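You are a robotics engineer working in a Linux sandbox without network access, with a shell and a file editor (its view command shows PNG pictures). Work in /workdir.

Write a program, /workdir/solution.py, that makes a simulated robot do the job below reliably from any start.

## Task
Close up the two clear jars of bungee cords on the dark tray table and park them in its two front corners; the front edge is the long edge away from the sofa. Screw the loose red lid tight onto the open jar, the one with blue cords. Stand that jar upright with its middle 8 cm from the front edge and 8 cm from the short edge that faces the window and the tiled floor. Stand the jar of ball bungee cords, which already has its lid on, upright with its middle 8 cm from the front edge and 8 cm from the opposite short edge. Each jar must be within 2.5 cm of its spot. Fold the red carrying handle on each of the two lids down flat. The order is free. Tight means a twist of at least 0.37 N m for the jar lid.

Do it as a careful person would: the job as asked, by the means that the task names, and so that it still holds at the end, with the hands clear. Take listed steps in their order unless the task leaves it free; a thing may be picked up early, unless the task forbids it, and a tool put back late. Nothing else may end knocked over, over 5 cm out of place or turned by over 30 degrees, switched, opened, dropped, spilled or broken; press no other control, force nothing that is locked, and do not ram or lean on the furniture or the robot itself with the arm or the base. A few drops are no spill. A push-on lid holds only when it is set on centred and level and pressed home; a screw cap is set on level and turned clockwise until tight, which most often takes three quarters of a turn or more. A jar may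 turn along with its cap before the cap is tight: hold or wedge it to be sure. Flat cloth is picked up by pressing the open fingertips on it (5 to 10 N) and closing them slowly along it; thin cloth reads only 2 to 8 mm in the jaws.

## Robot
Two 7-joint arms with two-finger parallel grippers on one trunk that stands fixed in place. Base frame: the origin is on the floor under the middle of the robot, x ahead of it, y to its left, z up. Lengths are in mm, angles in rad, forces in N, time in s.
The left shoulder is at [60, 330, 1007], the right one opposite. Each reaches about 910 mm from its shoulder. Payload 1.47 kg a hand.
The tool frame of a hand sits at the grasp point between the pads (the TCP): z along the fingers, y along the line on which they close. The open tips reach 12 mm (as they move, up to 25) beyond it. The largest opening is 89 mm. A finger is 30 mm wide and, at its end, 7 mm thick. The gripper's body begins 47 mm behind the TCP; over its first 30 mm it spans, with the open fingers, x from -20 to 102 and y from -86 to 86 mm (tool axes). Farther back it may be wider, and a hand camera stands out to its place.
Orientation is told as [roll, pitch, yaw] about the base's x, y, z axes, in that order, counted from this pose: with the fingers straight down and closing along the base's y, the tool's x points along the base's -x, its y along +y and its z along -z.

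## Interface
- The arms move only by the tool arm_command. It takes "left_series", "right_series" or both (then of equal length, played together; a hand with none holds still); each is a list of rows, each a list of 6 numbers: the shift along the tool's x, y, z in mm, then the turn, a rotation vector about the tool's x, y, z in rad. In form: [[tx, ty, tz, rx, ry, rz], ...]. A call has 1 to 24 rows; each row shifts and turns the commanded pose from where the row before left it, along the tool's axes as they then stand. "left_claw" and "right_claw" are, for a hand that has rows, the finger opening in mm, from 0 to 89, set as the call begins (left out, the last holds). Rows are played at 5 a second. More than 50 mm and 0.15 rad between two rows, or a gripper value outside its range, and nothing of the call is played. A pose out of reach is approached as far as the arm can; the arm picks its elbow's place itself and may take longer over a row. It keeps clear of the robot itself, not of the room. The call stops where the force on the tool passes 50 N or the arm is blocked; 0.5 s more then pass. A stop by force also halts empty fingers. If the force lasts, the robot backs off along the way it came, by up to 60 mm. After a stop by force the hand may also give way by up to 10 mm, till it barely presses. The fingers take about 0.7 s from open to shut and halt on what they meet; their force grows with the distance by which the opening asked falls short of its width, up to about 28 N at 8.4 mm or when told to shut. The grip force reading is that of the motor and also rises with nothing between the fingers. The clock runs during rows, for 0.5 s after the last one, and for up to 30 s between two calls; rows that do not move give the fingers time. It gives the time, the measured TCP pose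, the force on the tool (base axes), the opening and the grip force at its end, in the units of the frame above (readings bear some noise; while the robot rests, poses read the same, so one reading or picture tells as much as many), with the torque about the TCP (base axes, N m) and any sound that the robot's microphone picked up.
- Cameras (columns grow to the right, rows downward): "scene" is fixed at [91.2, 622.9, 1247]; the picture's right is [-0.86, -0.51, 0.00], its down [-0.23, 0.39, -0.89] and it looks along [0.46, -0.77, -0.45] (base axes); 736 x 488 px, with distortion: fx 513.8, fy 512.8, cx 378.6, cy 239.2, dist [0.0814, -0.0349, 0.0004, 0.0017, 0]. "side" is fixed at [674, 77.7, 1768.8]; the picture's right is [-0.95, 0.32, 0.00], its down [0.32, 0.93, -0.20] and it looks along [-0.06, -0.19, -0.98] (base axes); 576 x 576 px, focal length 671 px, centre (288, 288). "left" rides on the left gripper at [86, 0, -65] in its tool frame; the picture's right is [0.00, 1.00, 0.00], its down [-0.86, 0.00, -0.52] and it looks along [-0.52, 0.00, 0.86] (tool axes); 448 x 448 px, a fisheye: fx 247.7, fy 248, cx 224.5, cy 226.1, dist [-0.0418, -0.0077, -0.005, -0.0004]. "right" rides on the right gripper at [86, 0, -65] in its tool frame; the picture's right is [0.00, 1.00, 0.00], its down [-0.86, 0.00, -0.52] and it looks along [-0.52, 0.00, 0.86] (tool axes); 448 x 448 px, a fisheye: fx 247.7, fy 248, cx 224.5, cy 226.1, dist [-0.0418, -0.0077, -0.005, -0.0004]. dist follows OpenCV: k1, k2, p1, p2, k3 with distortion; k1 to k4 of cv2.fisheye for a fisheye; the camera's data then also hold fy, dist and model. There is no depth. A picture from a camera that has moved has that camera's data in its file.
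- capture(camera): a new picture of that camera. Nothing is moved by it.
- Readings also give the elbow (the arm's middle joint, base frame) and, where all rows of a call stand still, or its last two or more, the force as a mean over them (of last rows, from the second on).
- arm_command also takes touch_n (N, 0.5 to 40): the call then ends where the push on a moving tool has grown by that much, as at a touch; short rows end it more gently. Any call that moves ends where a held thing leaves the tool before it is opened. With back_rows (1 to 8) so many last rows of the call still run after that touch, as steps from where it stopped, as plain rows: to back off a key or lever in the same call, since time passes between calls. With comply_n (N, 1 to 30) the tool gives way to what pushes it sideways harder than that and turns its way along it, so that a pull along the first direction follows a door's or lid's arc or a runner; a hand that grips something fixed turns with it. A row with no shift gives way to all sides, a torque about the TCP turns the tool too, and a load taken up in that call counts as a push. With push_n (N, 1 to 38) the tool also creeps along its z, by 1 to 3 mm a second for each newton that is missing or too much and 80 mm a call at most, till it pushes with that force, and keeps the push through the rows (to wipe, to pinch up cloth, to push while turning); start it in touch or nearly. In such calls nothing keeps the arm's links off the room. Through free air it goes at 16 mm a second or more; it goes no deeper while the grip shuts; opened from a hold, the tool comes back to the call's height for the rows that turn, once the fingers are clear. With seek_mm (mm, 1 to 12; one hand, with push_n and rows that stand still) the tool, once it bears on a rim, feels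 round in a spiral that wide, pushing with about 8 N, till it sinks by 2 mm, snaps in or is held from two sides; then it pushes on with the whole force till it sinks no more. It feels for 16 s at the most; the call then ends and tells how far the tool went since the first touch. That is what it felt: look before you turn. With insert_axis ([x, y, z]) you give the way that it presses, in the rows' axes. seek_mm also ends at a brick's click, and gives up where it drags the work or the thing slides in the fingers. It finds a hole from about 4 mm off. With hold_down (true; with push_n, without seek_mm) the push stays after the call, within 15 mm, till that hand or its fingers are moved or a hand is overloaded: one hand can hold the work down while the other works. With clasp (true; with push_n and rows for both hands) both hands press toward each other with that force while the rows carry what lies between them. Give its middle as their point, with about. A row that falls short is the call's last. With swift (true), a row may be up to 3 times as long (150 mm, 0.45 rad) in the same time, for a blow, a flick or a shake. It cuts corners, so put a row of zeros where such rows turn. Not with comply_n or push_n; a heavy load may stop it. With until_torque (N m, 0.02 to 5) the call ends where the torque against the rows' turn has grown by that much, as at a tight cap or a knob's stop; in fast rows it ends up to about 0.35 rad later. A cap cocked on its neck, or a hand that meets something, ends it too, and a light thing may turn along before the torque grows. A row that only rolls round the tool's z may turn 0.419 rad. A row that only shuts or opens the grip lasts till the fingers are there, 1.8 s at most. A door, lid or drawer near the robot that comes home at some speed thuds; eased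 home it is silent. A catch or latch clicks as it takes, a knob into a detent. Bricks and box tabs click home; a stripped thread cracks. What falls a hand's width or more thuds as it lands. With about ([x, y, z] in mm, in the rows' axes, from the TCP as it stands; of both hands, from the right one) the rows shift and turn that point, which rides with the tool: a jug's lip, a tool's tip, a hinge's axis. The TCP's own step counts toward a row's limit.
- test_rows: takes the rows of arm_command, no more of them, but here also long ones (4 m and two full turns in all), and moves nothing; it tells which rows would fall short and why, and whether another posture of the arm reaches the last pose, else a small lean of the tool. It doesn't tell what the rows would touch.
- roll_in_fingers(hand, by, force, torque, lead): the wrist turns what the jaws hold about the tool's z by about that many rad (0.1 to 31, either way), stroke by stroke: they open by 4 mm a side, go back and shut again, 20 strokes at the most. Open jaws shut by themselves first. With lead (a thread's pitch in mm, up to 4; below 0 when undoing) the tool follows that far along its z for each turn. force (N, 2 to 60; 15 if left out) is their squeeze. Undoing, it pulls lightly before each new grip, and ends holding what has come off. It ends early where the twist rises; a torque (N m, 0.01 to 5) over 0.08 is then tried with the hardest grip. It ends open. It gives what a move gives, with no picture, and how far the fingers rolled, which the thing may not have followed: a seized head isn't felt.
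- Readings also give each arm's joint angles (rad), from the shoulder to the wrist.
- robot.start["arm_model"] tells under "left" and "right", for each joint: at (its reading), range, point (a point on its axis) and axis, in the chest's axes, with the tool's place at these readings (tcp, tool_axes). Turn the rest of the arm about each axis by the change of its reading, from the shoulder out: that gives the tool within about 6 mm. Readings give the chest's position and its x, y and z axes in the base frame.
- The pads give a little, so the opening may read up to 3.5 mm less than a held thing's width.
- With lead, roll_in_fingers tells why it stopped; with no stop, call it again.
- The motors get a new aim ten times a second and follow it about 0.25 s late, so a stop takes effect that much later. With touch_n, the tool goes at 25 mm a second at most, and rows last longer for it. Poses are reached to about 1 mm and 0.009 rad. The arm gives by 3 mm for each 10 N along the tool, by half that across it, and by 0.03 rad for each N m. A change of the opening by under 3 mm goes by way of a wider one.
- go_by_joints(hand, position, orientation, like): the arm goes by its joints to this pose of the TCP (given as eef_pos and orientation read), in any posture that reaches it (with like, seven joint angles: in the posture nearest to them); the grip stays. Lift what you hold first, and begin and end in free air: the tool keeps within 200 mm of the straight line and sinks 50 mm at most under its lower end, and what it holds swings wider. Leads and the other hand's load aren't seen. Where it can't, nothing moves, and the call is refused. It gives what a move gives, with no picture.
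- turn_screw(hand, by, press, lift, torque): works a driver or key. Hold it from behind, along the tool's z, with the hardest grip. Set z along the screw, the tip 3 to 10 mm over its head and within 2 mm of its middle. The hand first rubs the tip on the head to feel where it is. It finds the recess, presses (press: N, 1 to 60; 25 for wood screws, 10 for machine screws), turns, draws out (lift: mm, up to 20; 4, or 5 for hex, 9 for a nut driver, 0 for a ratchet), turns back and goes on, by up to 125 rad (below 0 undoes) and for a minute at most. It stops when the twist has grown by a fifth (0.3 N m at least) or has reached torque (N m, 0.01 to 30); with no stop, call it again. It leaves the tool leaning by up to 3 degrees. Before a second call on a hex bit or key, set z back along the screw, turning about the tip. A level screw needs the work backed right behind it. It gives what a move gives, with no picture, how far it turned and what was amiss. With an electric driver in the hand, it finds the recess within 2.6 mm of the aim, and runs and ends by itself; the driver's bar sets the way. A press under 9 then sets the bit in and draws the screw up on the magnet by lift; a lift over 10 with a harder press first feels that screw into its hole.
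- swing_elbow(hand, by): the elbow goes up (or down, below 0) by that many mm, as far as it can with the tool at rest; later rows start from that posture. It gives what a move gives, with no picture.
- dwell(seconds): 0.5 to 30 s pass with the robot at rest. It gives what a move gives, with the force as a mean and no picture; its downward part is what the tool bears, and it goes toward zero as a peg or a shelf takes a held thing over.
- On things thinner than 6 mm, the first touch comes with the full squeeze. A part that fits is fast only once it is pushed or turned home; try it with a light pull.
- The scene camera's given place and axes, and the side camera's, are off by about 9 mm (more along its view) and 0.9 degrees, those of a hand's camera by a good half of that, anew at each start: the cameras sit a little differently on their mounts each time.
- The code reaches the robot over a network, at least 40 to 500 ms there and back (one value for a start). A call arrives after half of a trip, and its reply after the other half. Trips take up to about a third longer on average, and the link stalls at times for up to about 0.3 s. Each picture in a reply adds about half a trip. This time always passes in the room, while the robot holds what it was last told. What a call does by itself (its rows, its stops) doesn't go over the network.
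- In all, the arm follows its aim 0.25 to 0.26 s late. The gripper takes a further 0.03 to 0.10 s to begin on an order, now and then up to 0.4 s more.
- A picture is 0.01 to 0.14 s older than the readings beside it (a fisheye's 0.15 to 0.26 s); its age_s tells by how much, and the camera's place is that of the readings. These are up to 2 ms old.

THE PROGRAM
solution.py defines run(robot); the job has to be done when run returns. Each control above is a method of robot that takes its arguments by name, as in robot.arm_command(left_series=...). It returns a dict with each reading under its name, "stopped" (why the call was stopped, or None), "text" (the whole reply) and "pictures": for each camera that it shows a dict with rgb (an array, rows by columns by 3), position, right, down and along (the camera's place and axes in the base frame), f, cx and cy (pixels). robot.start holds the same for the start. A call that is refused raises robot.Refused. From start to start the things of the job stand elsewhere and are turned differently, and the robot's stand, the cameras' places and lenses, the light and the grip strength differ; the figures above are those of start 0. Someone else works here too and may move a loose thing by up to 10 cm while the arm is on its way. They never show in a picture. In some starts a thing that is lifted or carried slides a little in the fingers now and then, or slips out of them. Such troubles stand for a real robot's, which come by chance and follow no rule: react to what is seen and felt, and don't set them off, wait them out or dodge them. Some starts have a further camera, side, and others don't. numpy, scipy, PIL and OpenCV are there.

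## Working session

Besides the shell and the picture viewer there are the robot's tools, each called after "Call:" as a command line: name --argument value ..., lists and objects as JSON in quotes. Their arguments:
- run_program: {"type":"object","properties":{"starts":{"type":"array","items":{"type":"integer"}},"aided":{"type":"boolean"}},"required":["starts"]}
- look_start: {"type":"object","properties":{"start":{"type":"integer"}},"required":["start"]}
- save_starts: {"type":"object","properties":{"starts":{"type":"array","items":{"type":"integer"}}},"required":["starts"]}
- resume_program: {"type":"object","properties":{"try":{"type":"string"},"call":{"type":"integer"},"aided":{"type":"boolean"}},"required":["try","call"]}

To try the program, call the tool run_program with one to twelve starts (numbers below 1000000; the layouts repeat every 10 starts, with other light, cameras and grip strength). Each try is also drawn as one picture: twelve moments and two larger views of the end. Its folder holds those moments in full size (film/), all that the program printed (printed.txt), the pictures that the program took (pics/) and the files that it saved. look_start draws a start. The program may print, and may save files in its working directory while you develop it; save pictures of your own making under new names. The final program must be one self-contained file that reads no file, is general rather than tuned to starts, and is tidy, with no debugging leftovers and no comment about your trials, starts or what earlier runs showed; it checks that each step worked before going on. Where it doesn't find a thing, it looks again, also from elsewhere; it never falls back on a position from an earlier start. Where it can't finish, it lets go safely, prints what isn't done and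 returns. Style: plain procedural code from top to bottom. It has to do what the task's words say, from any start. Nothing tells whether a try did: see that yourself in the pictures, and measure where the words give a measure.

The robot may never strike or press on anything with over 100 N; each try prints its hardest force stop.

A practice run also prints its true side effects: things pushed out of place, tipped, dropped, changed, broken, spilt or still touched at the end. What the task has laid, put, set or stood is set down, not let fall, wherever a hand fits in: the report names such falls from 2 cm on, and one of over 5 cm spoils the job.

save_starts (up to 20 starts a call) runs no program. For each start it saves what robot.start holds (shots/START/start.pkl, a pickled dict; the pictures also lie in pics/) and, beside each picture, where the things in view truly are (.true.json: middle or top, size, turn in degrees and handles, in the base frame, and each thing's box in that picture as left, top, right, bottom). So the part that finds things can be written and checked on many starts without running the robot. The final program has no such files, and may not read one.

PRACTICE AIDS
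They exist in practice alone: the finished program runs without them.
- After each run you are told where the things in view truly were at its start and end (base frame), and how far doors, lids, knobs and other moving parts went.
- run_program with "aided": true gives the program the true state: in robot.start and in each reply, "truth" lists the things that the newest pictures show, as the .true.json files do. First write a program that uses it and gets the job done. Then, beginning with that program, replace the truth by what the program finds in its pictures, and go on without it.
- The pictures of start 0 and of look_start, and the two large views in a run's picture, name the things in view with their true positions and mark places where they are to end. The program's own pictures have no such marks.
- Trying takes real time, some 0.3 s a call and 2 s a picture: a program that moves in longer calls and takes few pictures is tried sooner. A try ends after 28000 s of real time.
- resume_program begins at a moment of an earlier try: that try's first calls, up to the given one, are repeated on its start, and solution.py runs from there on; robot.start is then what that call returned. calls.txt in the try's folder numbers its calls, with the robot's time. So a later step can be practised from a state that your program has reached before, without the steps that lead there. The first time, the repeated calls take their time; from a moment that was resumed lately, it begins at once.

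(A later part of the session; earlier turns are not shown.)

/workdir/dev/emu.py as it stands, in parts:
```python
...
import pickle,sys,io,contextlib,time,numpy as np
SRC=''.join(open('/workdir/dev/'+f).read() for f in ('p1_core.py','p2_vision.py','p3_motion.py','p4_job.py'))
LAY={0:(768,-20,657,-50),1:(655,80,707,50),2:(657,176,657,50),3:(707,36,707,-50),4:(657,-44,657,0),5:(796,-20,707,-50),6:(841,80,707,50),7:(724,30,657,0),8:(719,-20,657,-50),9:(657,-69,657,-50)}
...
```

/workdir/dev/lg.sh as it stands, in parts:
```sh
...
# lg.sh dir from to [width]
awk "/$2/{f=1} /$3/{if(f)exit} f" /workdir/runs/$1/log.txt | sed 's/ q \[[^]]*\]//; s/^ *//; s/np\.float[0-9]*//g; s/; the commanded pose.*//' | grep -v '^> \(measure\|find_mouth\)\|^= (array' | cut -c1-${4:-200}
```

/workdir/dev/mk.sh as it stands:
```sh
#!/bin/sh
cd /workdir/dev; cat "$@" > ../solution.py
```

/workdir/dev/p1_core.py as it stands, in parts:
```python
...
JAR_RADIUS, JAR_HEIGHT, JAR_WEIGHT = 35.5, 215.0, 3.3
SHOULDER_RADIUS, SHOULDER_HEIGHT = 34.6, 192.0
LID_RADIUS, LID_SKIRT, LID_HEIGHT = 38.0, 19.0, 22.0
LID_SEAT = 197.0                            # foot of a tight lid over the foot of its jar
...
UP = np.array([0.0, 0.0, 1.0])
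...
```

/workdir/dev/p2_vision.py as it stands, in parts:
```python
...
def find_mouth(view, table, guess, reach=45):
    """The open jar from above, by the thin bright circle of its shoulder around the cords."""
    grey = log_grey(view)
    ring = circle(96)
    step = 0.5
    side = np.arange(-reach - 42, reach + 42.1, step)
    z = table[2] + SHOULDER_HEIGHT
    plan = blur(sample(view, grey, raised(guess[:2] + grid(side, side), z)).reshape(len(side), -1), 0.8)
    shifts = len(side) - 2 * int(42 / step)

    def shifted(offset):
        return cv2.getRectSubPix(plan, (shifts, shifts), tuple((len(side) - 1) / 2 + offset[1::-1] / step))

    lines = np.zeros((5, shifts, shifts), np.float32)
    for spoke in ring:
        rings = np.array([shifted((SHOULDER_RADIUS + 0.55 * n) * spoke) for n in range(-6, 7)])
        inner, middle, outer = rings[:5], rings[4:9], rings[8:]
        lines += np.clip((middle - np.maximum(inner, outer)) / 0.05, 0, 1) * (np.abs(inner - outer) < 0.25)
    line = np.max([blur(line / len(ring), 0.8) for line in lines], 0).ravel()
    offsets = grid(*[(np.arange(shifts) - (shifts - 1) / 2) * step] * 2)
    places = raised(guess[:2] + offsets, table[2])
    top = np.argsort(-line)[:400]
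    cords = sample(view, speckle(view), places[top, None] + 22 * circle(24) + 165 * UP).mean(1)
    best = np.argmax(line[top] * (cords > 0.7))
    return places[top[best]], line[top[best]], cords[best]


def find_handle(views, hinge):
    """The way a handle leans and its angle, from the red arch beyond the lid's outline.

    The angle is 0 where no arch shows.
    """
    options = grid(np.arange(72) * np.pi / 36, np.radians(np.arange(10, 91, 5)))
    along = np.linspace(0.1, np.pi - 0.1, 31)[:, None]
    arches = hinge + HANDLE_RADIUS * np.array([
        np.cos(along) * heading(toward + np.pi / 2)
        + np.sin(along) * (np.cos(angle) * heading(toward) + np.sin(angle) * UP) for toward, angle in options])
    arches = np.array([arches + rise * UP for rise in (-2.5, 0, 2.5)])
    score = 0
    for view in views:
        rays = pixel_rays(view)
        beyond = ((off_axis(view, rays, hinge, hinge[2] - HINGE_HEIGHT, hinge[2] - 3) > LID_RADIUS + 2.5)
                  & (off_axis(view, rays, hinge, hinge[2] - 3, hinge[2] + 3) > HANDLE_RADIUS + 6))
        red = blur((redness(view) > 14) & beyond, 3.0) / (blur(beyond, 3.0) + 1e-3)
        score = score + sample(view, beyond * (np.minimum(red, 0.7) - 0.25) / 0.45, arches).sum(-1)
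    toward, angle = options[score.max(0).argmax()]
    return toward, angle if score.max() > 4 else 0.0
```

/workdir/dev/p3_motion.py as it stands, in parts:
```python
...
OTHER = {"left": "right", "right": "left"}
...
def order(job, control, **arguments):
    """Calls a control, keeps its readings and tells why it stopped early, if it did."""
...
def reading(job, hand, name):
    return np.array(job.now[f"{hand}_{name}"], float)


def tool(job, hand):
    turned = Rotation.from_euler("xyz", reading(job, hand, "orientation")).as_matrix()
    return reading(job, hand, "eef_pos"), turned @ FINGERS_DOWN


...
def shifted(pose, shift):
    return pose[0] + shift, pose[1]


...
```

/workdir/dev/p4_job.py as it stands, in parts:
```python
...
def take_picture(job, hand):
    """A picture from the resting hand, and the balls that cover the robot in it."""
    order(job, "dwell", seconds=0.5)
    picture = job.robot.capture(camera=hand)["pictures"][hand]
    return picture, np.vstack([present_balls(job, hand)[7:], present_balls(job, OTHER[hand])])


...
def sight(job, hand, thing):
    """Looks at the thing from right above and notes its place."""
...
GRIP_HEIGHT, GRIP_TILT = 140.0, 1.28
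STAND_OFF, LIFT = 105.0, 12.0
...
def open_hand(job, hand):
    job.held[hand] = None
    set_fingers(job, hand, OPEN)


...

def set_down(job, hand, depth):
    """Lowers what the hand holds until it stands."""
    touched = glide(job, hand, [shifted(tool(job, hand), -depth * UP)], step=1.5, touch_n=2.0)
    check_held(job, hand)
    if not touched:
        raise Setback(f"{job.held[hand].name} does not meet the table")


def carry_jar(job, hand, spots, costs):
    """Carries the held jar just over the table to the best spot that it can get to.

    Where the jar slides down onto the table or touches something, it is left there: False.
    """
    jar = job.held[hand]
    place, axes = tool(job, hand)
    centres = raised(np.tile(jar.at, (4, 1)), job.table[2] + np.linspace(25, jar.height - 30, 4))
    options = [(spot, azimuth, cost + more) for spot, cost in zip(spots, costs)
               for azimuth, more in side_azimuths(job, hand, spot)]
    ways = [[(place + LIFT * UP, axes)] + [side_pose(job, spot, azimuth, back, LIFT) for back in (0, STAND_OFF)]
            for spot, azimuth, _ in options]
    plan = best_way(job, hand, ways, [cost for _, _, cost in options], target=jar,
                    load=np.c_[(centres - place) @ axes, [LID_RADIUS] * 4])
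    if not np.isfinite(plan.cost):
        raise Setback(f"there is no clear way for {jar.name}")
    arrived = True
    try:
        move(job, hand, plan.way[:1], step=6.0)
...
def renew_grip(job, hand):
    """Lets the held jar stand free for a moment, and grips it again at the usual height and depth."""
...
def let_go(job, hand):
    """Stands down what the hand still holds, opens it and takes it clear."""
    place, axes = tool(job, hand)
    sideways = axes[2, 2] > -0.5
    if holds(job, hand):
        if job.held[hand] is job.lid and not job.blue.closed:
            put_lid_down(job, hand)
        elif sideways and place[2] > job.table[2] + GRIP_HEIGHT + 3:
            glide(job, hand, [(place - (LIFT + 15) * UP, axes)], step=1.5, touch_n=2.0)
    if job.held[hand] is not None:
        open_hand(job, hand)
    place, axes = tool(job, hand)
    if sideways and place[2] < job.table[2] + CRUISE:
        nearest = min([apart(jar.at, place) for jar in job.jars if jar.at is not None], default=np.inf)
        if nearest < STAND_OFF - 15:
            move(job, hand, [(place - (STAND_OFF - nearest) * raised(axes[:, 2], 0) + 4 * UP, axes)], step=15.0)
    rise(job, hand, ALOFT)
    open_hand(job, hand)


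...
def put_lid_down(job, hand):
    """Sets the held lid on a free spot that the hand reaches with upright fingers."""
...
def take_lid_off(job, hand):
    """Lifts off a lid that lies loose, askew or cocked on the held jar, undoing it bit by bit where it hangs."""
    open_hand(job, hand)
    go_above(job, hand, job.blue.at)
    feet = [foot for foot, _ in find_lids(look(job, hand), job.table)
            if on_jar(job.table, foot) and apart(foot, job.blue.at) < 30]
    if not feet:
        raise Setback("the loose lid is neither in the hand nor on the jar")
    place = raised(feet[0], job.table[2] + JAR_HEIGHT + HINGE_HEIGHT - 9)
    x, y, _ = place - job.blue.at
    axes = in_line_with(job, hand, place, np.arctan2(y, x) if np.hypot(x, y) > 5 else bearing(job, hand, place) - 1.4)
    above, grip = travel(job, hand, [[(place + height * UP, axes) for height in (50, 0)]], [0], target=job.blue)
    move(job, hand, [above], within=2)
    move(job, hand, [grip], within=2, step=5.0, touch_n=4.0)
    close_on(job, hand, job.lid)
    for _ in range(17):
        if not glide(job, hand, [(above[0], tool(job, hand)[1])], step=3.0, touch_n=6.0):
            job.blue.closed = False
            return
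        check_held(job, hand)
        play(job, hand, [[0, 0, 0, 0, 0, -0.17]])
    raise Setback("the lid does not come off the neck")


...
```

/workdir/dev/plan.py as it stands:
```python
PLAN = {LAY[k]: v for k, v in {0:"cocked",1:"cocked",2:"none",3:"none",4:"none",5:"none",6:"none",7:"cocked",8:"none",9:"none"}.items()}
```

```bash
cd /workdir/dev; cp v021_clean.py ../solution.py; for s in 20 27; do echo "=== $s"; grep -m1 -B16 "not where it was" ../runs/024_start$s/log.txt | sed 's/ q \[[^]]*\]//; s/; the commanded pose.*//; s/ball\[[^]]*\]//; s/^ *//; s/np\.float[0-9]*//g' | cut -c1-170; done
```

```text
=== 20
#206 t373 arm r 12 {'touch_n': 6.0} [587.2, -58.0, 905.7] F [-0.1, -1.4, -1.5] Tz 0.03 w 74.4 stopped in row 4 (right hand): the force on the tool changed by as much as w
#207 t374 arm r 1  [588.1, -56.1, 906.3] F [-1.2, -3.4, 0.1] Tz 0.0 w 74.4 
#208 t377 arm r 11 {'touch_n': 6.0} [587.2, -57.3, 937.5] F [-0.1, 0.2, 0.2] Tz -0.02 w 74.4 
> put_lid_down right
#209 t378 arm r 3  [586.6, -56.5, 978.6] F [-0.2, -0.1, -0.1] Tz 0.03 w 74.4 
#210 t384 arm r 23  [551.7, -195.4, 697.9] F [-0.2, -0.4, -0.5] Tz -0.01 w 74.2 
#211 t387 arm r 22 {'touch_n': 2.0} [552.9, -195.0, 687.0] F [-0.2, 0.4, 1.1] Tz 0.03 w 74.2 stopped in row 10 (right hand): the force on the tool changed by as much as w
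#212 t389 arm r 5 {'right_claw': 89.0} [551.9, -194.9, 686.8] F [0.6, -0.6, -0.2] Tz 0.02 w 89.1 
> sight right the jar of blue cords
#213 t391 arm r 10  [551.2, -195.5, 953.0] F [0.2, -0.3, -0.3] Tz -0.02 w 89.1 
#214 t393 arm r 6  [551.7, -75.2, 961.2] F [0.2, -0.3, 0.5] Tz 0.03 w 89.1 
#216 cap 40 right blue[590. -60. 786.]  bh[ 552. -196.  681.]
> measure the jar of blue cords
> find_mouth
= (array([588.5, -62.1, 660. ]), (0.36083737), (1.0))
= None
!! the jar of blue cords is not where it was last seen
=== 27
#188 t365 arm r 12 {'touch_n': 6.0} [585.9, -7.4, 906.8] F [-2.0, -4.9, -0.3] Tz -0.01 w 73.9 stopped in row 5 (right hand): the force on the tool changed by as much as w
#189 t366 arm r 1  [586.1, -5.8, 907.4] F [-0.7, -2.8, -0.3] Tz 0.01 w 73.9 
#190 t369 arm r 10 {'touch_n': 6.0} [584.8, -5.1, 936.2] F [0.8, -0.3, 0.9] Tz 0.01 w 73.9 
> put_lid_down right
#191 t370 arm r 3  [584.9, -5.4, 979.3] F [-0.2, -0.1, 0.8] Tz -0.06 w 73.9 
#192 t376 arm r 24  [552.2, -144.7, 698.3] F [0.1, 0.3, -1.0] Tz -0.01 w 73.9 
#193 t379 arm r 22 {'touch_n': 2.0} [551.4, -144.6, 688.0] F [0.2, -0.5, -0.4] Tz 0.01 w 73.9 stopped in row 9 (right hand): the force on the tool changed by as much as w
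#194 t381 arm r 5 {'right_claw': 89.0} [551.4, -144.6, 688.0] F [0.4, -0.2, -0.2] Tz 0.01 w 88.7 
> sight right the jar of blue cords
#195 t384 arm r 10  [551.3, -144.8, 953.5] F [-0.8, 0.2, 0.4] Tz 0.03 w 88.7 
#196 t386 arm r 6  [550.6, -26.7, 960.4] F [0.2, 1.2, -0.8] Tz 0.01 w 88.7 
#198 cap 37 right blue[588. -10. 785.]  bh[ 551. -145.  681.]
> measure the jar of blue cords
> find_mouth
= (array([586.5, -11.6, 659.9]), (0.36748633), (1.0))
= None
!! the jar of blue cords is not where it was last seen
```

```bash
cd /workdir/dev; cat > /tmp/e.py <<'E'
s=open('p4_job.py').read()
def rep(a,b):
    global s
    assert s.count(a)==1,(s.count(a),a)
    s=s.replace(a,b)
rep("[(above[0], tool(job, hand)[1])], step=3.0, touch_n=6.0)","[(place + 23 * UP, tool(job, hand)[1])], step=1.0, touch_n=5.0)")
rep('''        elif sideways and place[2] > job.table[2] + GRIP_HEIGHT + 3:
''','''        elif sideways and (place[2] > job.table[2] + GRIP_HEIGHT + 3 or bears_jar(job, hand)):
''')
rep('''        order(job, "dwell", seconds=0.5)
        if reading(job, hand, "wrist_force")[2] > -JAR_WEIGHT / 2:
''','''        if not bears_jar(job, hand):
''')
rep('''def set_down(job''','''def bears_jar(job, hand):
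    order(job, "dwell", seconds=0.5)
    return reading(job, hand, "wrist_force")[2] < -JAR_WEIGHT / 2


def set_down(job''')
open('p4_job.py','w').write(s)
E
python3 /tmp/e.py
cat > /tmp/tidy.py <<'E'
import ast,re,builtins
src=''.join(open('/workdir/dev/'+f).read() for f in ('p1_core.py','p2_vision.py','p3_motion.py','p4_job.py'))
t=ast.parse(src)
print('lines',src.count('\n'),'long',[i+1 for i,l in enumerate(src.split('\n')) if len(l)>120],'trail',[i+1 for i,l in enumerate(src.split('\n')) if l!=l.rstrip()])
print('4+ newlines',[src[:m.start()].count('\n') for m in re.finditer(r'\n{4,}',src)])
print('section gaps',[len(m[1]) for m in re.finditer(r'(\n+)# -----',src)])
top=set()
for n in t.body:
    if isinstance(n,(ast.FunctionDef,ast.ClassDef)): top.add(n.name)
    elif isinstance(n,ast.Assign): top|={x.id for a in n.targets for x in ast.walk(a) if isinstance(x,ast.Name)}
    elif isinstance(n,(ast.Import,ast.ImportFrom)): top|={(a.asname or a.name) for a in n.names}
loads={x.id for x in ast.walk(t) if isinstance(x,ast.Name) and isinstance(x.ctx,ast.Load)}
print('unused top',top-loads)
for f in t.body:
    if isinstance(f,ast.FunctionDef):
        st={x.id for x in ast.walk(f) if isinstance(x,ast.Name) and isinstance(x.ctx,ast.Store)}|{a.arg for x in ast.walk(f) if isinstance(x,ast.arguments) for a in x.args+([x.kwarg] if x.kwarg else [])}|{x.name for x in ast.walk(f) if isinstance(x,(ast.FunctionDef,ast.ExceptHandler)) and x is not f and x.name}
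        ld={x.id for x in ast.walk(f) if isinstance(x,ast.Name) and isinstance(x.ctx,ast.Load)}
        u=st-ld-{'_'}; m=ld-st-top-set(dir(builtins)); sh=st&top
        if u or m or sh: print(f.name,'unused',u,'undefined',m,'shadows',sh)
print([l for l in src.split('\n') if re.search(r'\b(trial|start \d|earlier|debug|TODO|open\(|pickle)',l)])
E
python3 /tmp/tidy.py
```

```text
lines 1375 long [] trail []
4+ newlines []
section gaps [3, 3, 3, 3, 3, 3, 3, 3]
unused top {'run', 'LID_HEIGHT'}
find_mouth unused set() undefined set() shadows {'shifted'}
find_handle unused set() undefined set() shadows {'rise'}
[]
```

```bash
cd /workdir/dev; cat > /tmp/e.py <<'E'
def edit(f,pairs):
    s=open(f).read()
    for a,b in pairs:
        assert s.count(a)==1,(s.count(a),a)
        s=s.replace(a,b)
    open(f,'w').write(s)
edit('p1_core.py',[("LID_RADIUS, LID_SKIRT, LID_HEIGHT = 38.0, 19.0, 22.0","LID_RADIUS, LID_SKIRT = 38.0, 19.0")])
edit('p2_vision.py',[("def shifted(offset)","def window(offset)"),("[shifted((SHOULDER","[window((SHOULDER"),("arches + rise * UP for rise in","arches + slack * UP for slack in")])
E
python3 /tmp/e.py; python3 /tmp/tidy.py; grep -c LID_HEIGHT h.py inj.py emu.py; timeout 300 python3 emu.py 0:4 plain; ./mk.sh p1_core.py p2_vision.py p3_motion.py p4_job.py h.py inj.py plan.py
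```

```text
lines 1375 long [] trail []
4+ newlines []
section gaps [3, 3, 3, 3, 3, 3, 3, 3]
unused top {'run'}
[]
h.py:0
inj.py:0
emu.py:0
0 ok  calls 178 cpu 19 gap 29  
1 ok  calls 166 cpu 20 gap 32  
2 ok  calls 167 cpu 14 gap 27  
3 ok  calls 165 cpu 16 gap 31  
```

Call:
run_program --starts '[20,27]' --aided true

```text
start 20: the program ran to its end; ended at 921 s after 421 calls; force stops 0; side effects: jar is still touched; picture: runs/025_start20/film.png
truly, at the start (base frame, mm): blue-cord bungee jar middle [768.0, -20.0, 767.0], turned -90.0 degrees; tray table top [657.0, -50.0, 660.0], turned -90.0 degrees; blue-cord bungee jar handle middle [730.0, 100.0, 702.0], turned to 90.0 degrees (shut 0.0, open 100.0); ball bungee jar middle [798.0, -200.0, 767.0], turned -90.0 degrees; ball bungee jar handle middle [798.0, -201.0, 899.0], turned to 90.0 degrees (shut 0.0, open 100.0)
truly, at the end (base frame, mm): blue-cord bungee jar middle [586.0, -48.0, 767.0], turned -69.0 degrees; tray table top [657.0, -50.0, 660.0], turned -90.0 degrees; blue-cord bungee jar handle middle [585.0, -48.0, 899.0], turned to 90.0 degrees (shut 0.0, open 100.0); ball bungee jar middle [798.0, -200.0, 767.0], turned -90.0 degrees; ball bungee jar handle middle [798.0, -201.0, 899.0], turned to 90.0 degrees (shut 0.0, open 100.0); jar lid middle [586.0, -48.0, 868.0], turned -63.0 degrees; strapped blue-cord bungee bundle middle [586.0, -48.0, 754.0], turned 21.0 degrees; jar lid middle [798.0, -200.0, 868.0], turned -90.0 degrees; strapped ball bungee bundle middle [798.0, -200.0, 754.0], turned -58.0 degrees
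truly, parts that move: blue-cord bungee jar handle turns from 0 (shut) to 100 (open) degrees: 90 at the start, 90 to 90 on the way, 90 at the end; ball bungee jar handle turns from 0 (shut) to 100 (open) degrees: 90 at the start, 90 to 90 on the way, 90 at the end
inject cocked
Setback: the lid is cocked on the neck.
lid tight; test ends
calls 421 pics 69 t 922 cpu 45

start 27: the program ran to its end; ended at 720 s after 345 calls; force stops 0; side effects: jar is still touched; picture: runs/025_start27/film.png
truly, at the start (base frame, mm): blue-cord bungee jar middle [724.0, 30.0, 767.0], turned -90.0 degrees; tray table top [657.0, 0.0, 660.0], turned -90.0 degrees; blue-cord bungee jar handle middle [686.0, 150.0, 702.0], turned to 90.0 degrees (shut 0.0, open 100.0); ball bungee jar middle [754.0, -150.0, 767.0], turned -90.0 degrees; ball bungee jar handle middle [754.0, -151.0, 899.0], turned to 90.0 degrees (shut 0.0, open 100.0)
truly, at the end (base frame, mm): blue-cord bungee jar middle [553.0, 31.0, 767.0], turned -75.0 degrees; tray table top [657.0, 0.0, 660.0], turned -90.0 degrees; blue-cord bungee jar handle middle [552.0, 31.0, 899.0], turned to 90.0 degrees (shut 0.0, open 100.0); ball bungee jar middle [754.0, -150.0, 767.0], turned -90.0 degrees; ball bungee jar handle middle [754.0, -151.0, 899.0], turned to 90.0 degrees (shut 0.0, open 100.0); jar lid middle [553.0, 31.0, 868.0], turned -64.0 degrees; strapped blue-cord bungee bundle middle [553.0, 31.0, 754.0], turned 15.0 degrees; jar lid middle [754.0, -150.0, 868.0], turned -90.0 degrees; strapped ball bungee bundle middle [754.0, -150.0, 754.0], turned -58.0 degrees
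truly, parts that move: blue-cord bungee jar handle turns from 0 (shut) to 100 (open) degrees: 90 at the start, 90 to 90 on the way, 90 at the end; ball bungee jar handle turns from 0 (shut) to 100 (open) degrees: 90 at the start, 90 to 90 on the way, 90 at the end
inject cocked
Setback: the lid is cocked on the neck.
Setback: the right hand was held up on its way (stopped in row 3 (right hand): the force on the tool changed by as much as was asked; the commanded pose now lies on the row's line, as far along as the tool got).
lid tight; test ends
calls 345 pics 63 t 720 cpu 51
```

```bash
cd /workdir/dev; ./mk.sh p1_core.py p2_vision.py p3_motion.py p4_job.py; cp ../solution.py v026_clean.py; for s in 20 27; do echo "=== $s jar z:" $(grep -o "blue\[[^]]*\]" ../runs/025_start$s/log.txt | awk '{print $NF}' | sort | uniq -c | tr '\n' ' ') "seeks" $(grep -c seek_mm ../runs/025_start$s/log.txt); done; grep -m1 -B9 "held up" ../runs/025_start27/log.txt | sed 's/ q \[[^]]*\]//; s/; the commanded pose.*//; s/ball\[[^]]*\]//; s/^ *//' | cut -c1-180;  grep seek_mm ../runs/025_start20/log.txt | sed 's/ q \[[^]]*\]//; s/^ *//; s/{[^}]*}//' | cut -c1-110; tail -22 ../solution.py
```

```text
=== 20 jar z: 41 767.] 6 770.] 2 771.] 7 773.] 2 774.] 4 775.] 5 776.] 2 778.] 1 781.] 1 783.] seeks 19
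=== 27 jar z: 55 767.] 5 768.] 6 775.] seeks 4
#215 cap 41 right blue[586.  -6. 775.]  bh[587.  -6. 936.]
= 24.25
#216 t417 arm r 3 {'touch_n': 4.0} [585.1, -5.4, 904.1] F [-0.2, -0.2, 1.6] Tz 0.0 w 76.1 
#217 t434 arm r 4 {'push_n': 8.0, 'seek_mm': 7.0} [583.3, -9.6, 903.9] F [2.7, 0.6, 6.9] Tz -0.01 w 76.1 
#218 t435 arm r 1  [583.3, -9.6, 904.3] F [3.2, 2.0, 5.0] Tz 0.02 w 76.1 
> lid_edge right
#220 cap 42 right blue[585.  -7. 775.]  bh[585.  -9. 903.]
= 24.0
#221 t439 arm r 3 {'touch_n': 4.0} [584.8, -8.8, 898.7] F [2.0, 0.1, -0.2] Tz -0.02 w 76.1 stopped in row 3 (right hand): the force on the tool changed by as much as was asked
!! the right hand was held up on its way (stopped in row 3 (right hand): the force on the tool changed by as much as was asked
#112 t211 arm l 4  [589.3, -16.4, 882.0] F [0.4, 0.6, 1.9] Tz 0.08 w 73.5 stopped in row 4 (left hand): it san
#236 t432 arm r 4  [584.1, -55.0, 901.9] F [2.6, 0.4, 7.9] Tz -0.06 w 75.9 
#243 t440 arm r 4  [586.2, -56.0, 888.0] F [-0.8, 0.9, 2.0] Tz 0.0 w 75.9 stopped in row 4 (right hand): it sa
#248 t461 arm r 4  [583.9, -55.3, 899.0] F [3.2, 0.6, 7.4] Tz 0.0 w 75.9 
#255 t484 arm r 4  [583.1, -59.2, 886.0] F [2.1, 4.7, 6.8] Tz 0.06 w 75.9 
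#262 t507 arm r 4  [581.0, -56.9, 895.1] F [5.1, -0.6, 5.9] Tz -0.27 w 75.9 
#271 t531 arm r 4  [580.6, -53.1, 894.0] F [1.4, 1.7, 7.4] Tz 0.06 w 75.9 
#280 t555 arm r 4  [582.6, -58.8, 892.2] F [0.3, 5.3, 6.5] Tz -0.38 w 75.9 
#288 t579 arm r 4  [592.7, -60.5, 899.2] F [1.7, 0.7, 6.1] Tz -0.05 w 75.9 
#316 t640 arm r 4  [583.4, -51.3, 898.7] F [2.3, 1.3, 7.7] Tz 0.01 w 76.0 
#322 t662 arm r 4  [585.6, -49.6, 884.6] F [-1.1, -1.1, 8.6] Tz -0.02 w 76.0 
#328 t686 arm r 4  [582.9, -51.5, 898.8] F [1.9, 0.8, 8.0] Tz 0.0 w 76.0 
#335 t708 arm r 4  [582.0, -48.7, 897.6] F [5.1, -2.3, 6.7] Tz 0.02 w 76.0 
#343 t731 arm r 4  [582.8, -49.1, 897.5] F [2.1, -0.9, 7.8] Tz -0.01 w 76.0 
#351 t750 arm r 4  [583.6, -47.5, 884.9] F [0.3, -1.0, 0.6] Tz -0.05 w 76.0 stopped in row 4 (right hand): it 
#356 t770 arm r 4  [587.4, -53.1, 896.3] F [-2.9, -1.0, 8.3] Tz 0.01 w 76.0 
#363 t795 arm r 4  [580.8, -48.1, 895.6] F [3.3, -1.1, 8.3] Tz -0.02 w 76.0 
#392 t857 arm r 4  [593.5, -49.1, 897.0] F [-9.3, 2.2, 9.0] Tz -0.11 w 74.8 
#399 t872 arm r 4  [587.6, -47.7, 881.8] F [-0.2, 0.0, -0.2] Tz 0.01 w 74.8 stopped in row 4 (right hand): it 
        job.camera[hand] = (picture["position"] - place) @ axes
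        job.first_shots[hand] = [(picture, grippers)]
    return job


def run(robot):
    job = new_job(robot)
    for attempt in range(ATTEMPTS):
        try:
            survey(job)
            for jar in job.jars:
                finish_jar(job, jar)
            for jar in job.jars:
                sight_alone(job, jar)
            if not not_done(job):
                break
        except FAILURES as failure:
            print(f"Setback: {failure}.")
            clear_hands(job)
            if attempt >= 2:
                job.jars.reverse()
    print("Not done: " + "; ".join(not_done(job)) + "." if not_done(job) else "Done.")
```

```bash
cd /workdir/dev; cat > /tmp/e.py <<'E'
def edit(f,pairs):
    s=open(f).read()
    for a,b in pairs:
        assert s.count(a)==1,(s.count(a),a)
        s=s.replace(a,b)
    open(f,'w').write(s)
edit('p4_job.py',[('''        put_lid_down(job, hand)
        sight(job, hand, job.blue)
    raise''','''        put_lid_down(job, hand)
        renew_grip(job, OTHER[hand])
    raise'''),
('''    jar = job.held[hand]
    open_hand(job, hand)
    sight(job, OTHER[hand], jar)
''','''    jar = job.held[hand]
    if bears_jar(job, hand):
        set_down(job, hand, LIFT + 15)
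    open_hand(job, hand)
    sight(job, OTHER[hand], jar)
''')])
E
python3 /tmp/e.py; python3 /tmp/tidy.py; timeout 300 python3 emu.py 0,5,6,7 plain; ./mk.sh p1_core.py p2_vision.py p3_motion.py p4_job.py h.py inj.py plan.py
```

```text
lines 1377 long [] trail []
4+ newlines []
section gaps [3, 3, 3, 3, 3, 3, 3, 3]
unused top {'run'}
[]
0 ok  calls 186 cpu 27 gap 29  
5 ok  calls 186 cpu 27 gap 29  
6 ok  calls 187 cpu 26 gap 23  
7 ok  calls 170 cpu 22 gap 21  
```

Call:
run_program --starts '[20,27]' --aided true

```text
start 20: the program ran to its end; ended at 597 s after 307 calls; force stops 0; side effects: jar is still touched; picture: runs/026_start20/film.png
truly, at the start (base frame, mm): blue-cord bungee jar middle [768.0, -20.0, 767.0], turned -90.0 degrees; tray table top [657.0, -50.0, 660.0], turned -90.0 degrees; blue-cord bungee jar handle middle [730.0, 100.0, 702.0], turned to 90.0 degrees (shut 0.0, open 100.0); ball bungee jar middle [798.0, -200.0, 767.0], turned -90.0 degrees; ball bungee jar handle middle [798.0, -201.0, 899.0], turned to 90.0 degrees (shut 0.0, open 100.0)
truly, at the end (base frame, mm): blue-cord bungee jar middle [587.0, -57.0, 767.0], turned -77.0 degrees; tray table top [657.0, -50.0, 660.0], turned -90.0 degrees; blue-cord bungee jar handle middle [586.0, -57.0, 899.0], turned to 90.0 degrees (shut 0.0, open 100.0); ball bungee jar middle [798.0, -200.0, 767.0], turned -90.0 degrees; ball bungee jar handle middle [798.0, -201.0, 899.0], turned to 90.0 degrees (shut 0.0, open 100.0); jar lid middle [587.0, -57.0, 868.0], turned -72.0 degrees; strapped blue-cord bungee bundle middle [587.0, -57.0, 754.0], turned 13.0 degrees; jar lid middle [798.0, -200.0, 868.0], turned -90.0 degrees; strapped ball bungee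 bundle middle [798.0, -200.0, 754.0], turned -58.0 degrees
truly, parts that move: blue-cord bungee jar handle turns from 0 (shut) to 100 (open) degrees: 90 at the start, 90 to 90 on the way, 90 at the end; ball bungee jar handle turns from 0 (shut) to 100 (open) degrees: 90 at the start, 90 to 90 on the way, 90 at the end
inject cocked
Setback: the lid is cocked on the neck.
lid tight; test ends
calls 307 pics 51 t 597 cpu 46

start 27: the program ran to its end; ended at 557 s after 261 calls; force stops 0; side effects: jar is still touched; picture: runs/026_start27/film.png
truly, at the start (base frame, mm): blue-cord bungee jar middle [724.0, 30.0, 767.0], turned -90.0 degrees; tray table top [657.0, 0.0, 660.0], turned -90.0 degrees; blue-cord bungee jar handle middle [686.0, 150.0, 702.0], turned to 90.0 degrees (shut 0.0, open 100.0); ball bungee jar middle [754.0, -150.0, 767.0], turned -90.0 degrees; ball bungee jar handle middle [754.0, -151.0, 899.0], turned to 90.0 degrees (shut 0.0, open 100.0)
truly, at the end (base frame, mm): blue-cord bungee jar middle [587.0, -8.0, 767.0], turned -88.0 degrees; tray table top [657.0, 0.0, 660.0], turned -90.0 degrees; blue-cord bungee jar handle middle [586.0, -8.0, 899.0], turned to 90.0 degrees (shut 0.0, open 100.0); ball bungee jar middle [754.0, -150.0, 767.0], turned -90.0 degrees; ball bungee jar handle middle [754.0, -151.0, 899.0], turned to 90.0 degrees (shut 0.0, open 100.0); jar lid middle [587.0, -8.0, 868.0], turned -52.0 degrees; strapped blue-cord bungee bundle middle [587.0, -8.0, 754.0], turned 2.0 degrees; jar lid middle [754.0, -150.0, 868.0], turned -90.0 degrees; strapped ball bungee bundle middle [754.0, -150.0, 754.0], turned -58.0 degrees
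truly, parts that move: blue-cord bungee jar handle turns from 0 (shut) to 100 (open) degrees: 90 at the start, 90 to 90 on the way, 90 at the end; ball bungee jar handle turns from 0 (shut) to 100 (open) degrees: 90 at the start, 90 to 90 on the way, 90 at the end
inject cocked
Setback: the lid is cocked on the neck.
lid tight; test ends
calls 261 pics 44 t 556 cpu 42
```

```bash
cd /workdir/dev; ./mk.sh p1_core.py p2_vision.py p3_motion.py p4_job.py; cp ../solution.py v027_clean.py; python3 -m py_compile ../solution.py; rm -rf ../__pycache__; grep -c "harness\|inject\|truth" ../solution.py; md5sum ../solution.py
```

```text
0
cbdf21b2b917ebd03770ecd105fcc9f5  ../solution.py
```

Call:
run_program --starts '[50,51,52,53,54,55,56,57,58,59]'

```text
start 50: the program ran to its end; ended at 791 s after 424 calls; force stops 0; side effects: none; picture: runs/027_start50/film.png
truly, at the start (base frame, mm): blue-cord bungee jar middle [768.0, -20.0, 767.0], turned -90.0 degrees; tray table top [657.0, -50.0, 660.0], turned -90.0 degrees; blue-cord bungee jar handle middle [730.0, 100.0, 702.0], turned to 90.0 degrees (shut 0.0, open 100.0); ball bungee jar middle [798.0, -200.0, 767.0], turned -90.0 degrees; ball bungee jar handle middle [798.0, -201.0, 899.0], turned to 90.0 degrees (shut 0.0, open 100.0); jar lid middle [798.0, -200.0, 868.0], turned -90.0 degrees
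truly, at the end (base frame, mm): blue-cord bungee jar middle [535.0, 165.0, 767.0], turned -64.0 degrees; tray table top [657.0, -50.0, 660.0], turned -90.0 degrees; blue-cord bungee jar handle middle [534.0, 144.0, 878.0], turned to -0.0 degrees (shut 0.0, open 100.0); ball bungee jar middle [534.0, -266.0, 767.0], turned -89.0 degrees; ball bungee jar handle middle [555.0, -262.0, 878.0], turned to -0.0 degrees (shut 0.0, open 100.0); jar lid middle [534.0, -266.0, 868.0], turned -89.0 degrees; jar lid middle [535.0, 165.0, 868.0], turned -94.0 degrees; strapped ball bungee bundle middle [534.0, -266.0, 754.0], turned -59.0 degrees; strapped blue-cord bungee bundle middle [536.0, 165.0, 754.0], turned 26.0 degrees
truly, parts that move: blue-cord bungee jar handle turns from 0 (shut) to 100 (open) degrees: 90 at the start, -0 to 100 on the way, -0 at the end; ball bungee jar handle turns from 0 (shut) to 100 (open) degrees: 90 at the start, -0 to 90 on the way, -0 at the end
Setback: the right hand was held up on its way (stopped in row 3 (right hand): the force on the tool changed by as much as was asked; the commanded pose now lies on the row's line, as far along as the tool got).
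Setback: the right hand was held up on its way (stopped in row 2 (right hand): the force on the tool changed by as much as was asked; the commanded pose now lies on the row's line, as far along as the tool got).
Setback: the jar of ball cords slid in the fingers as it was lifted.
Setback: the right hand was held up on its way (stopped in row 1 (right hand): the force on the tool changed by as much as was asked; the commanded pose now lies on the row's line, as far along as the tool got).
Done.

start 51: the program ran to its end; ended at 516 s after 274 calls; force stops 0; side effects: none; picture: runs/027_start51/film.png
truly, at the start (base frame, mm): blue-cord bungee jar middle [655.0, 80.0, 767.0], turned -90.0 degrees; tray table top [707.0, 50.0, 660.0], turned -90.0 degrees; blue-cord bungee jar handle middle [617.0, 200.0, 702.0], turned to 90.0 degrees (shut 0.0, open 100.0); ball bungee jar middle [685.0, -100.0, 767.0], turned -90.0 degrees; ball bungee jar handle middle [685.0, -101.0, 899.0], turned to 90.0 degrees (shut 0.0, open 100.0); jar lid middle [685.0, -100.0, 868.0], turned -90.0 degrees; strapped ball bungee bundle middle [685.0, -100.0, 754.0], turned -58.0 degrees; strapped blue-cord bungee bundle middle [655.0, 80.0, 754.0], turned -2.0 degrees
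truly, at the end (base frame, mm): blue-cord bungee jar middle [588.0, 264.0, 767.0], turned -76.0 degrees; tray table top [707.0, 50.0, 660.0], turned -90.0 degrees; blue-cord bungee jar handle middle [574.0, 248.0, 878.0], turned to -0.0 degrees (shut 0.0, open 100.0); ball bungee jar middle [585.0, -165.0, 767.0], turned -94.0 degrees; ball bungee jar handle middle [606.0, -163.0, 878.0], turned to -0.0 degrees (shut 0.0, open 100.0); jar lid middle [588.0, 264.0, 868.0], turned -128.0 degrees; jar lid middle [585.0, -165.0, 868.0], turned -94.0 degrees; strapped blue-cord bungee bundle middle [588.0, 264.0, 754.0], turned 14.0 degrees
truly, parts that move: blue-cord bungee jar handle turns from 0 (shut) to 100 (open) degrees: 90 at the start, -0 to 100 on the way, -0 at the end; ball bungee jar handle turns from 0 (shut) to 100 (open) degrees: 90 at the start, -0 to 90 on the way, -0 at the end
Done.

start 52: the program ran to its end; ended at 577 s after 277 calls; force stops 0; side effects: none; picture: runs/027_start52/film.png
truly, at the start (base frame, mm): blue-cord bungee jar middle [657.0, 176.0, 767.0], turned -90.0 degrees; tray table top [657.0, 50.0, 660.0], turned -90.0 degrees; blue-cord bungee jar handle middle [619.0, 296.0, 702.0], turned to 90.0 degrees (shut 0.0, open 100.0); ball bungee jar middle [687.0, -4.0, 767.0], turned -90.0 degrees; ball bungee jar handle middle [687.0, -5.0, 899.0], turned to 90.0 degrees (shut 0.0, open 100.0); jar lid middle [687.0, -4.0, 868.0], turned -90.0 degrees; strapped ball bungee bundle middle [687.0, -4.0, 754.0], turned -58.0 degrees
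truly, at the end (base frame, mm): blue-cord bungee jar middle [536.0, 265.0, 767.0], turned -76.0 degrees; tray table top [657.0, 50.0, 660.0], turned -90.0 degrees; blue-cord bungee jar handle middle [543.0, 245.0, 878.0], turned to -0.0 degrees (shut 0.0, open 100.0); ball bungee jar middle [536.0, -167.0, 767.0], turned -98.0 degrees; ball bungee jar handle middle [557.0, -167.0, 878.0], turned to -0.0 degrees (shut 0.0, open 100.0); jar lid middle [536.0, 265.0, 868.0], turned -70.0 degrees; jar lid middle [536.0, -167.0, 868.0], turned -98.0 degrees; strapped blue-cord bungee bundle middle [536.0, 265.0, 754.0], turned 13.0 degrees; strapped ball bungee bundle middle [536.0, -167.0, 754.0], turned -68.0 degrees
truly, parts that move: blue-cord bungee jar handle turns from 0 (shut) to 100 (open) degrees: 90 at the start, -0 to 100 on the way, -0 at the end; ball bungee jar handle turns from 0 (shut) to 100 (open) degrees: 90 at the start, -0 to 90 on the way, -0 at the end
Done.

start 53: the program ran to its end; ended at 530 s after 286 calls; force stops 0; side effects: none; picture: runs/027_start53/film.png
truly, at the start (base frame, mm): blue-cord bungee jar middle [707.0, 36.0, 767.0], turned -90.0 degrees; tray table top [707.0, -50.0, 660.0], turned -90.0 degrees; blue-cord bungee jar handle middle [669.0, 156.0, 702.0], turned to 90.0 degrees (shut 0.0, open 100.0); ball bungee jar middle [737.0, -144.0, 767.0], turned -90.0 degrees; ball bungee jar handle middle [737.0, -145.0, 899.0], turned to 90.0 degrees (shut 0.0, open 100.0)
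truly, at the end (base frame, mm): blue-cord bungee jar middle [585.0, 161.0, 767.0], turned -77.0 degrees; tray table top [707.0, -50.0, 660.0], turned -90.0 degrees; blue-cord bungee jar handle middle [591.0, 141.0, 878.0], turned to -0.0 degrees (shut 0.0, open 100.0); ball bungee jar middle [584.0, -269.0, 767.0], turned -99.0 degrees; ball bungee jar handle middle [605.0, -269.0, 878.0], turned to -0.0 degrees (shut 0.0, open 100.0); jar lid middle [584.0, -269.0, 868.0], turned -99.0 degrees; jar lid middle [585.0, 161.0, 868.0], turned -72.0 degrees; strapped ball bungee bundle middle [584.0, -269.0, 754.0], turned -68.0 degrees
truly, parts that move: blue-cord bungee jar handle turns from 0 (shut) to 100 (open) degrees: 90 at the start, -0 to 90 on the way, -0 at the end; ball bungee jar handle turns from 0 (shut) to 100 (open) degrees: 90 at the start, -0 to 90 on the way, -0 at the end
Done.

start 54: the program ran to its end; ended at 575 s after 283 calls; force stops 0; side effects: none; picture: runs/027_start54/film.png
truly, at the start (base frame, mm): blue-cord bungee jar middle [657.0, -44.0, 767.0], turned -90.0 degrees; tray table top [657.0, 0.0, 660.0], turned -90.0 degrees; blue-cord bungee jar handle middle [619.0, 76.0, 702.0], turned to 90.0 degrees (shut 0.0, open 100.0); ball bungee jar middle [687.0, -224.0, 767.0], turned -90.0 degrees; ball bungee jar handle middle [687.0, -225.0, 899.0], turned to 90.0 degrees (shut 0.0, open 100.0); jar lid middle [687.0, -224.0, 868.0], turned -90.0 degrees; strapped ball bungee bundle middle [687.0, -224.0, 754.0], turned -58.0 degrees; strapped blue-cord bungee bundle middle [657.0, -44.0, 754.0], turned -2.0 degrees
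truly, at the end (base frame, mm): blue-cord bungee jar middle [535.0, 210.0, 767.0], turned -58.0 degrees; tray table top [657.0, 0.0, 660.0], turned -90.0 degrees; blue-cord bungee jar handle middle [537.0, 189.0, 878.0], turned to -0.0 degrees (shut 0.0, open 100.0); ball bungee jar middle [535.0, -215.0, 767.0], turned -85.0 degrees; ball bungee jar handle middle [555.0, -210.0, 878.0], turned to -0.0 degrees (shut 0.0, open 100.0); jar lid middle [535.0, -215.0, 868.0], turned -85.0 degrees; jar lid middle [535.0, 210.0, 868.0], turned -83.0 degrees; strapped ball bungee bundle middle [535.0, -215.0, 754.0], turned -54.0 degrees; strapped blue-cord bungee bundle middle [535.0, 210.0, 754.0], turned 32.0 degrees
truly, parts that move: blue-cord bungee jar handle turns from 0 (shut) to 100 (open) degrees: 90 at the start, -0 to 100 on the way, -0 at the end; ball bungee jar handle turns from 0 (shut) to 100 (open) degrees: 90 at the start, -0 to 90 on the way, -0 at the end
Done.

start 55: the program ran to its end; ended at 593 s after 308 calls; force stops 0; side effects: none; picture: runs/027_start55/film.png
truly, at the start (base frame, mm): blue-cord bungee jar middle [796.0, -20.0, 767.0], turned -90.0 degrees; tray table top [707.0, -50.0, 660.0], turned -90.0 degrees; blue-cord bungee jar handle middle [758.0, 100.0, 702.0], turned to 90.0 degrees (shut 0.0, open 100.0); ball bungee jar middle [826.0, -200.0, 767.0], turned -90.0 degrees; ball bungee jar handle middle [826.0, -201.0, 899.0], turned to 90.0 degrees (shut 0.0, open 100.0)
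truly, at the end (base frame, mm): blue-cord bungee jar middle [584.0, 166.0, 767.0], turned -60.0 degrees; tray table top [707.0, -50.0, 660.0], turned -90.0 degrees; blue-cord bungee jar handle middle [584.0, 145.0, 878.0], turned to -0.0 degrees (shut 0.0, open 100.0); ball bungee jar middle [587.0, -266.0, 767.0], turned -92.0 degrees; ball bungee jar handle middle [608.0, -264.0, 878.0], turned to -0.0 degrees (shut 0.0, open 100.0); jar lid middle [587.0, -266.0, 868.0], turned -92.0 degrees; jar lid middle [584.0, 166.0, 868.0], turned -88.0 degrees; strapped ball bungee bundle middle [587.0, -266.0, 754.0], turned -62.0 degrees
truly, parts that move: blue-cord bungee jar handle turns from 0 (shut) to 100 (open) degrees: 90 at the start, -0 to 100 on the way, -0 at the end; ball bungee jar handle turns from 0 (shut) to 100 (open) degrees: 90 at the start, -0 to 90 on the way, -0 at the end
Done.

start 56: the program ran to its end; ended at 657 s after 312 calls; force stops 0; side effects: none; picture: runs/027_start56/film.png
truly, at the start (base frame, mm): blue-cord bungee jar middle [841.0, 80.0, 767.0], turned -90.0 degrees; tray table top [707.0, 50.0, 660.0], turned -90.0 degrees; blue-cord bungee jar handle middle [803.0, 200.0, 702.0], turned to 90.0 degrees (shut 0.0, open 100.0); ball bungee jar middle [871.0, -100.0, 767.0], turned -90.0 degrees; ball bungee jar handle middle [871.0, -101.0, 899.0], turned to 90.0 degrees (shut 0.0, open 100.0)
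truly, at the end (base frame, mm): blue-cord bungee jar middle [584.0, 261.0, 767.0], turned -58.0 degrees; tray table top [707.0, 50.0, 660.0], turned -90.0 degrees; blue-cord bungee jar handle middle [589.0, 241.0, 878.0], turned to -0.0 degrees (shut 0.0, open 100.0); ball bungee jar middle [587.0, -170.0, 767.0], turned -88.0 degrees; ball bungee jar handle middle [607.0, -166.0, 878.0], turned to -0.0 degrees (shut 0.0, open 100.0); jar lid middle [584.0, 261.0, 868.0], turned -75.0 degrees; jar lid middle [587.0, -170.0, 868.0], turned -88.0 degrees; strapped blue-cord bungee bundle middle [584.0, 261.0, 754.0], turned 32.0 degrees
truly, parts that move: blue-cord bungee jar handle turns from 0 (shut) to 100 (open) degrees: 90 at the start, -0 to 100 on the way, -0 at the end; ball bungee jar handle turns from 0 (shut) to 100 (open) degrees: 90 at the start, -0 to 90 on the way, -0 at the end
Done.

start 57: the program ran to its end; ended at 588 s after 292 calls; force stops 0; side effects: none; picture: runs/027_start57/film.png
truly, at the start (base frame, mm): blue-cord bungee jar middle [724.0, 30.0, 767.0], turned -90.0 degrees; tray table top [657.0, 0.0, 660.0], turned -90.0 degrees; blue-cord bungee jar handle middle [686.0, 150.0, 702.0], turned to 90.0 degrees (shut 0.0, open 100.0); ball bungee jar middle [754.0, -150.0, 767.0], turned -90.0 degrees; ball bungee jar handle middle [754.0, -151.0, 899.0], turned to 90.0 degrees (shut 0.0, open 100.0)
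truly, at the end (base frame, mm): blue-cord bungee jar middle [536.0, 212.0, 767.0], turned -58.0 degrees; tray table top [657.0, 0.0, 660.0], turned -90.0 degrees; blue-cord bungee jar handle middle [537.0, 191.0, 878.0], turned to -0.0 degrees (shut 0.0, open 100.0); ball bungee jar middle [535.0, -217.0, 767.0], turned -91.0 degrees; ball bungee jar handle middle [556.0, -214.0, 878.0], turned to -0.0 degrees (shut 0.0, open 100.0); jar lid middle [535.0, -217.0, 868.0], turned -91.0 degrees; jar lid middle [536.0, 212.0, 868.0], turned -84.0 degrees; strapped ball bungee bundle middle [535.0, -217.0, 754.0], turned -60.0 degrees; strapped blue-cord bungee bundle middle [536.0, 212.0, 754.0], turned 31.0 degrees
truly, parts that move: blue-cord bungee jar handle turns from 0 (shut) to 100 (open) degrees: 90 at the start, -0 to 90 on the way, -0 at the end; ball bungee jar handle turns from 0 (shut) to 100 (open) degrees: 90 at the start, -0 to 90 on the way, -0 at the end
Done.

start 58: the program ran to its end; ended at 536 s after 285 calls; force stops 0; side effects: none; picture: runs/027_start58/film.png
truly, at the start (base frame, mm): blue-cord bungee jar middle [719.0, -20.0, 767.0], turned -90.0 degrees; tray table top [657.0, -50.0, 660.0], turned -90.0 degrees; blue-cord bungee jar handle middle [681.0, 100.0, 702.0], turned to 90.0 degrees (shut 0.0, open 100.0); ball bungee jar middle [749.0, -200.0, 767.0], turned -90.0 degrees; ball bungee jar handle middle [749.0, -201.0, 899.0], turned to 90.0 degrees (shut 0.0, open 100.0); jar lid middle [749.0, -200.0, 868.0], turned -90.0 degrees
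truly, at the end (base frame, mm): blue-cord bungee jar middle [535.0, 163.0, 767.0], turned -60.0 degrees; tray table top [657.0, -50.0, 660.0], turned -90.0 degrees; blue-cord bungee jar handle middle [533.0, 143.0, 878.0], turned to -0.0 degrees (shut 0.0, open 100.0); ball bungee jar middle [534.0, -267.0, 767.0], turned -91.0 degrees; ball bungee jar handle middle [555.0, -264.0, 878.0], turned to -0.0 degrees (shut 0.0, open 100.0); jar lid middle [534.0, -267.0, 868.0], turned -91.0 degrees; jar lid middle [535.0, 163.0, 868.0], turned -93.0 degrees; strapped ball bungee bundle middle [534.0, -267.0, 754.0], turned -60.0 degrees; strapped blue-cord bungee bundle middle [535.0, 163.0, 754.0], turned 30.0 degrees
truly, parts that move: blue-cord bungee jar handle turns from 0 (shut) to 100 (open) degrees: 90 at the start, -0 to 100 on the way, -0 at the end; ball bungee jar handle turns from 0 (shut) to 100 (open) degrees: 90 at the start, -0 to 90 on the way, -0 at the end
Done.

start 59: the program ran to its end; ended at 533 s after 274 calls; force stops 0; side effects: none; picture: runs/027_start59/film.png
truly, at the start (base frame, mm): blue-cord bungee jar middle [657.0, -69.0, 767.0], turned -90.0 degrees; tray table top [657.0, -50.0, 660.0], turned -90.0 degrees; blue-cord bungee jar handle middle [619.0, 51.0, 702.0], turned to 90.0 degrees (shut 0.0, open 100.0); ball bungee jar middle [687.0, -249.0, 767.0], turned -90.0 degrees; ball bungee jar handle middle [687.0, -250.0, 899.0], turned to 90.0 degrees (shut 0.0, open 100.0); jar lid middle [687.0, -249.0, 868.0], turned -90.0 degrees; strapped blue-cord bungee bundle middle [657.0, -69.0, 754.0], turned -2.0 degrees; strapped ball bungee bundle middle [687.0, -249.0, 754.0], turned -58.0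 degrees; jar lid middle [620.0, 51.0, 671.0], turned -90.0 degrees
truly, at the end (base frame, mm): blue-cord bungee jar middle [533.0, 162.0, 767.0], turned -46.0 degrees; tray table top [657.0, -50.0, 660.0], turned -90.0 degrees; blue-cord bungee jar handle middle [539.0, 142.0, 879.0], turned to 2.6 degrees (shut 0.0, open 100.0); ball bungee jar middle [535.0, -270.0, 767.0], turned -88.0 degrees; ball bungee jar handle middle [556.0, -265.0, 878.0], turned to -0.0 degrees (shut 0.0, open 100.0); jar lid middle [535.0, -270.0, 868.0], turned -88.0 degrees; jar lid middle [533.0, 162.0, 868.0], turned -71.0 degrees; strapped ball bungee bundle middle [535.0, -270.0, 754.0], turned -57.0 degrees; strapped blue-cord bungee bundle middle [533.0, 162.0, 754.0], turned 44.0 degrees
truly, parts that move: blue-cord bungee jar handle turns from 0 (shut) to 100 (open) degrees: 90 at the start, -0 to 100 on the way, 2.6 at the end; ball bungee jar handle turns from 0 (shut) to 100 (open) degrees: 90 at the start, -0 to 90 on the way, -0 at the end
Done.
```

```bash
cd /workdir; python3 - <<'E'
import numpy as np
R={50:((657,-50),(535,165),(534,-266)),51:((707,50),(588,264),(585,-165)),52:((657,50),(536,265),(536,-167)),53:((707,-50),(585,161),(584,-269)),54:((657,0),(535,210),(535,-215)),55:((707,-50),(584,166),(587,-266)),56:((707,50),(584,261),(587,-170)),57:((657,0),(536,212),(535,-217)),58:((657,-50),(535,163),(534,-267)),59:((657,-50),(533,162),(535,-270))}
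for s,(t,b,l) in R.items():
    t=np.array(t); print(s,round(np.linalg.norm(t+(-130,220)-b),1),round(np.linalg.norm(t+(-130,-220)-l),1),end=' | ')
E
echo; ls runs/027_start50; sed -n '1,3p' runs/027_start50/calls.txt
```

```text
50 9.4 8.1 | 51 12.5 9.4 | 52 10.3 9.5 | 53 12.0 7.1 | 54 12.8 9.4 | 55 8.1 10.8 | 56 11.4 10.0 | 57 12.0 8.5 | 58 10.6 7.6 | 59 10.0 8.0 | 
calls.txt
film
film.png
pics
printed.txt
solution.py
1 5.2 s go_by_joints
2 9.0 s go_by_joints
3 10.0 s dwell
```

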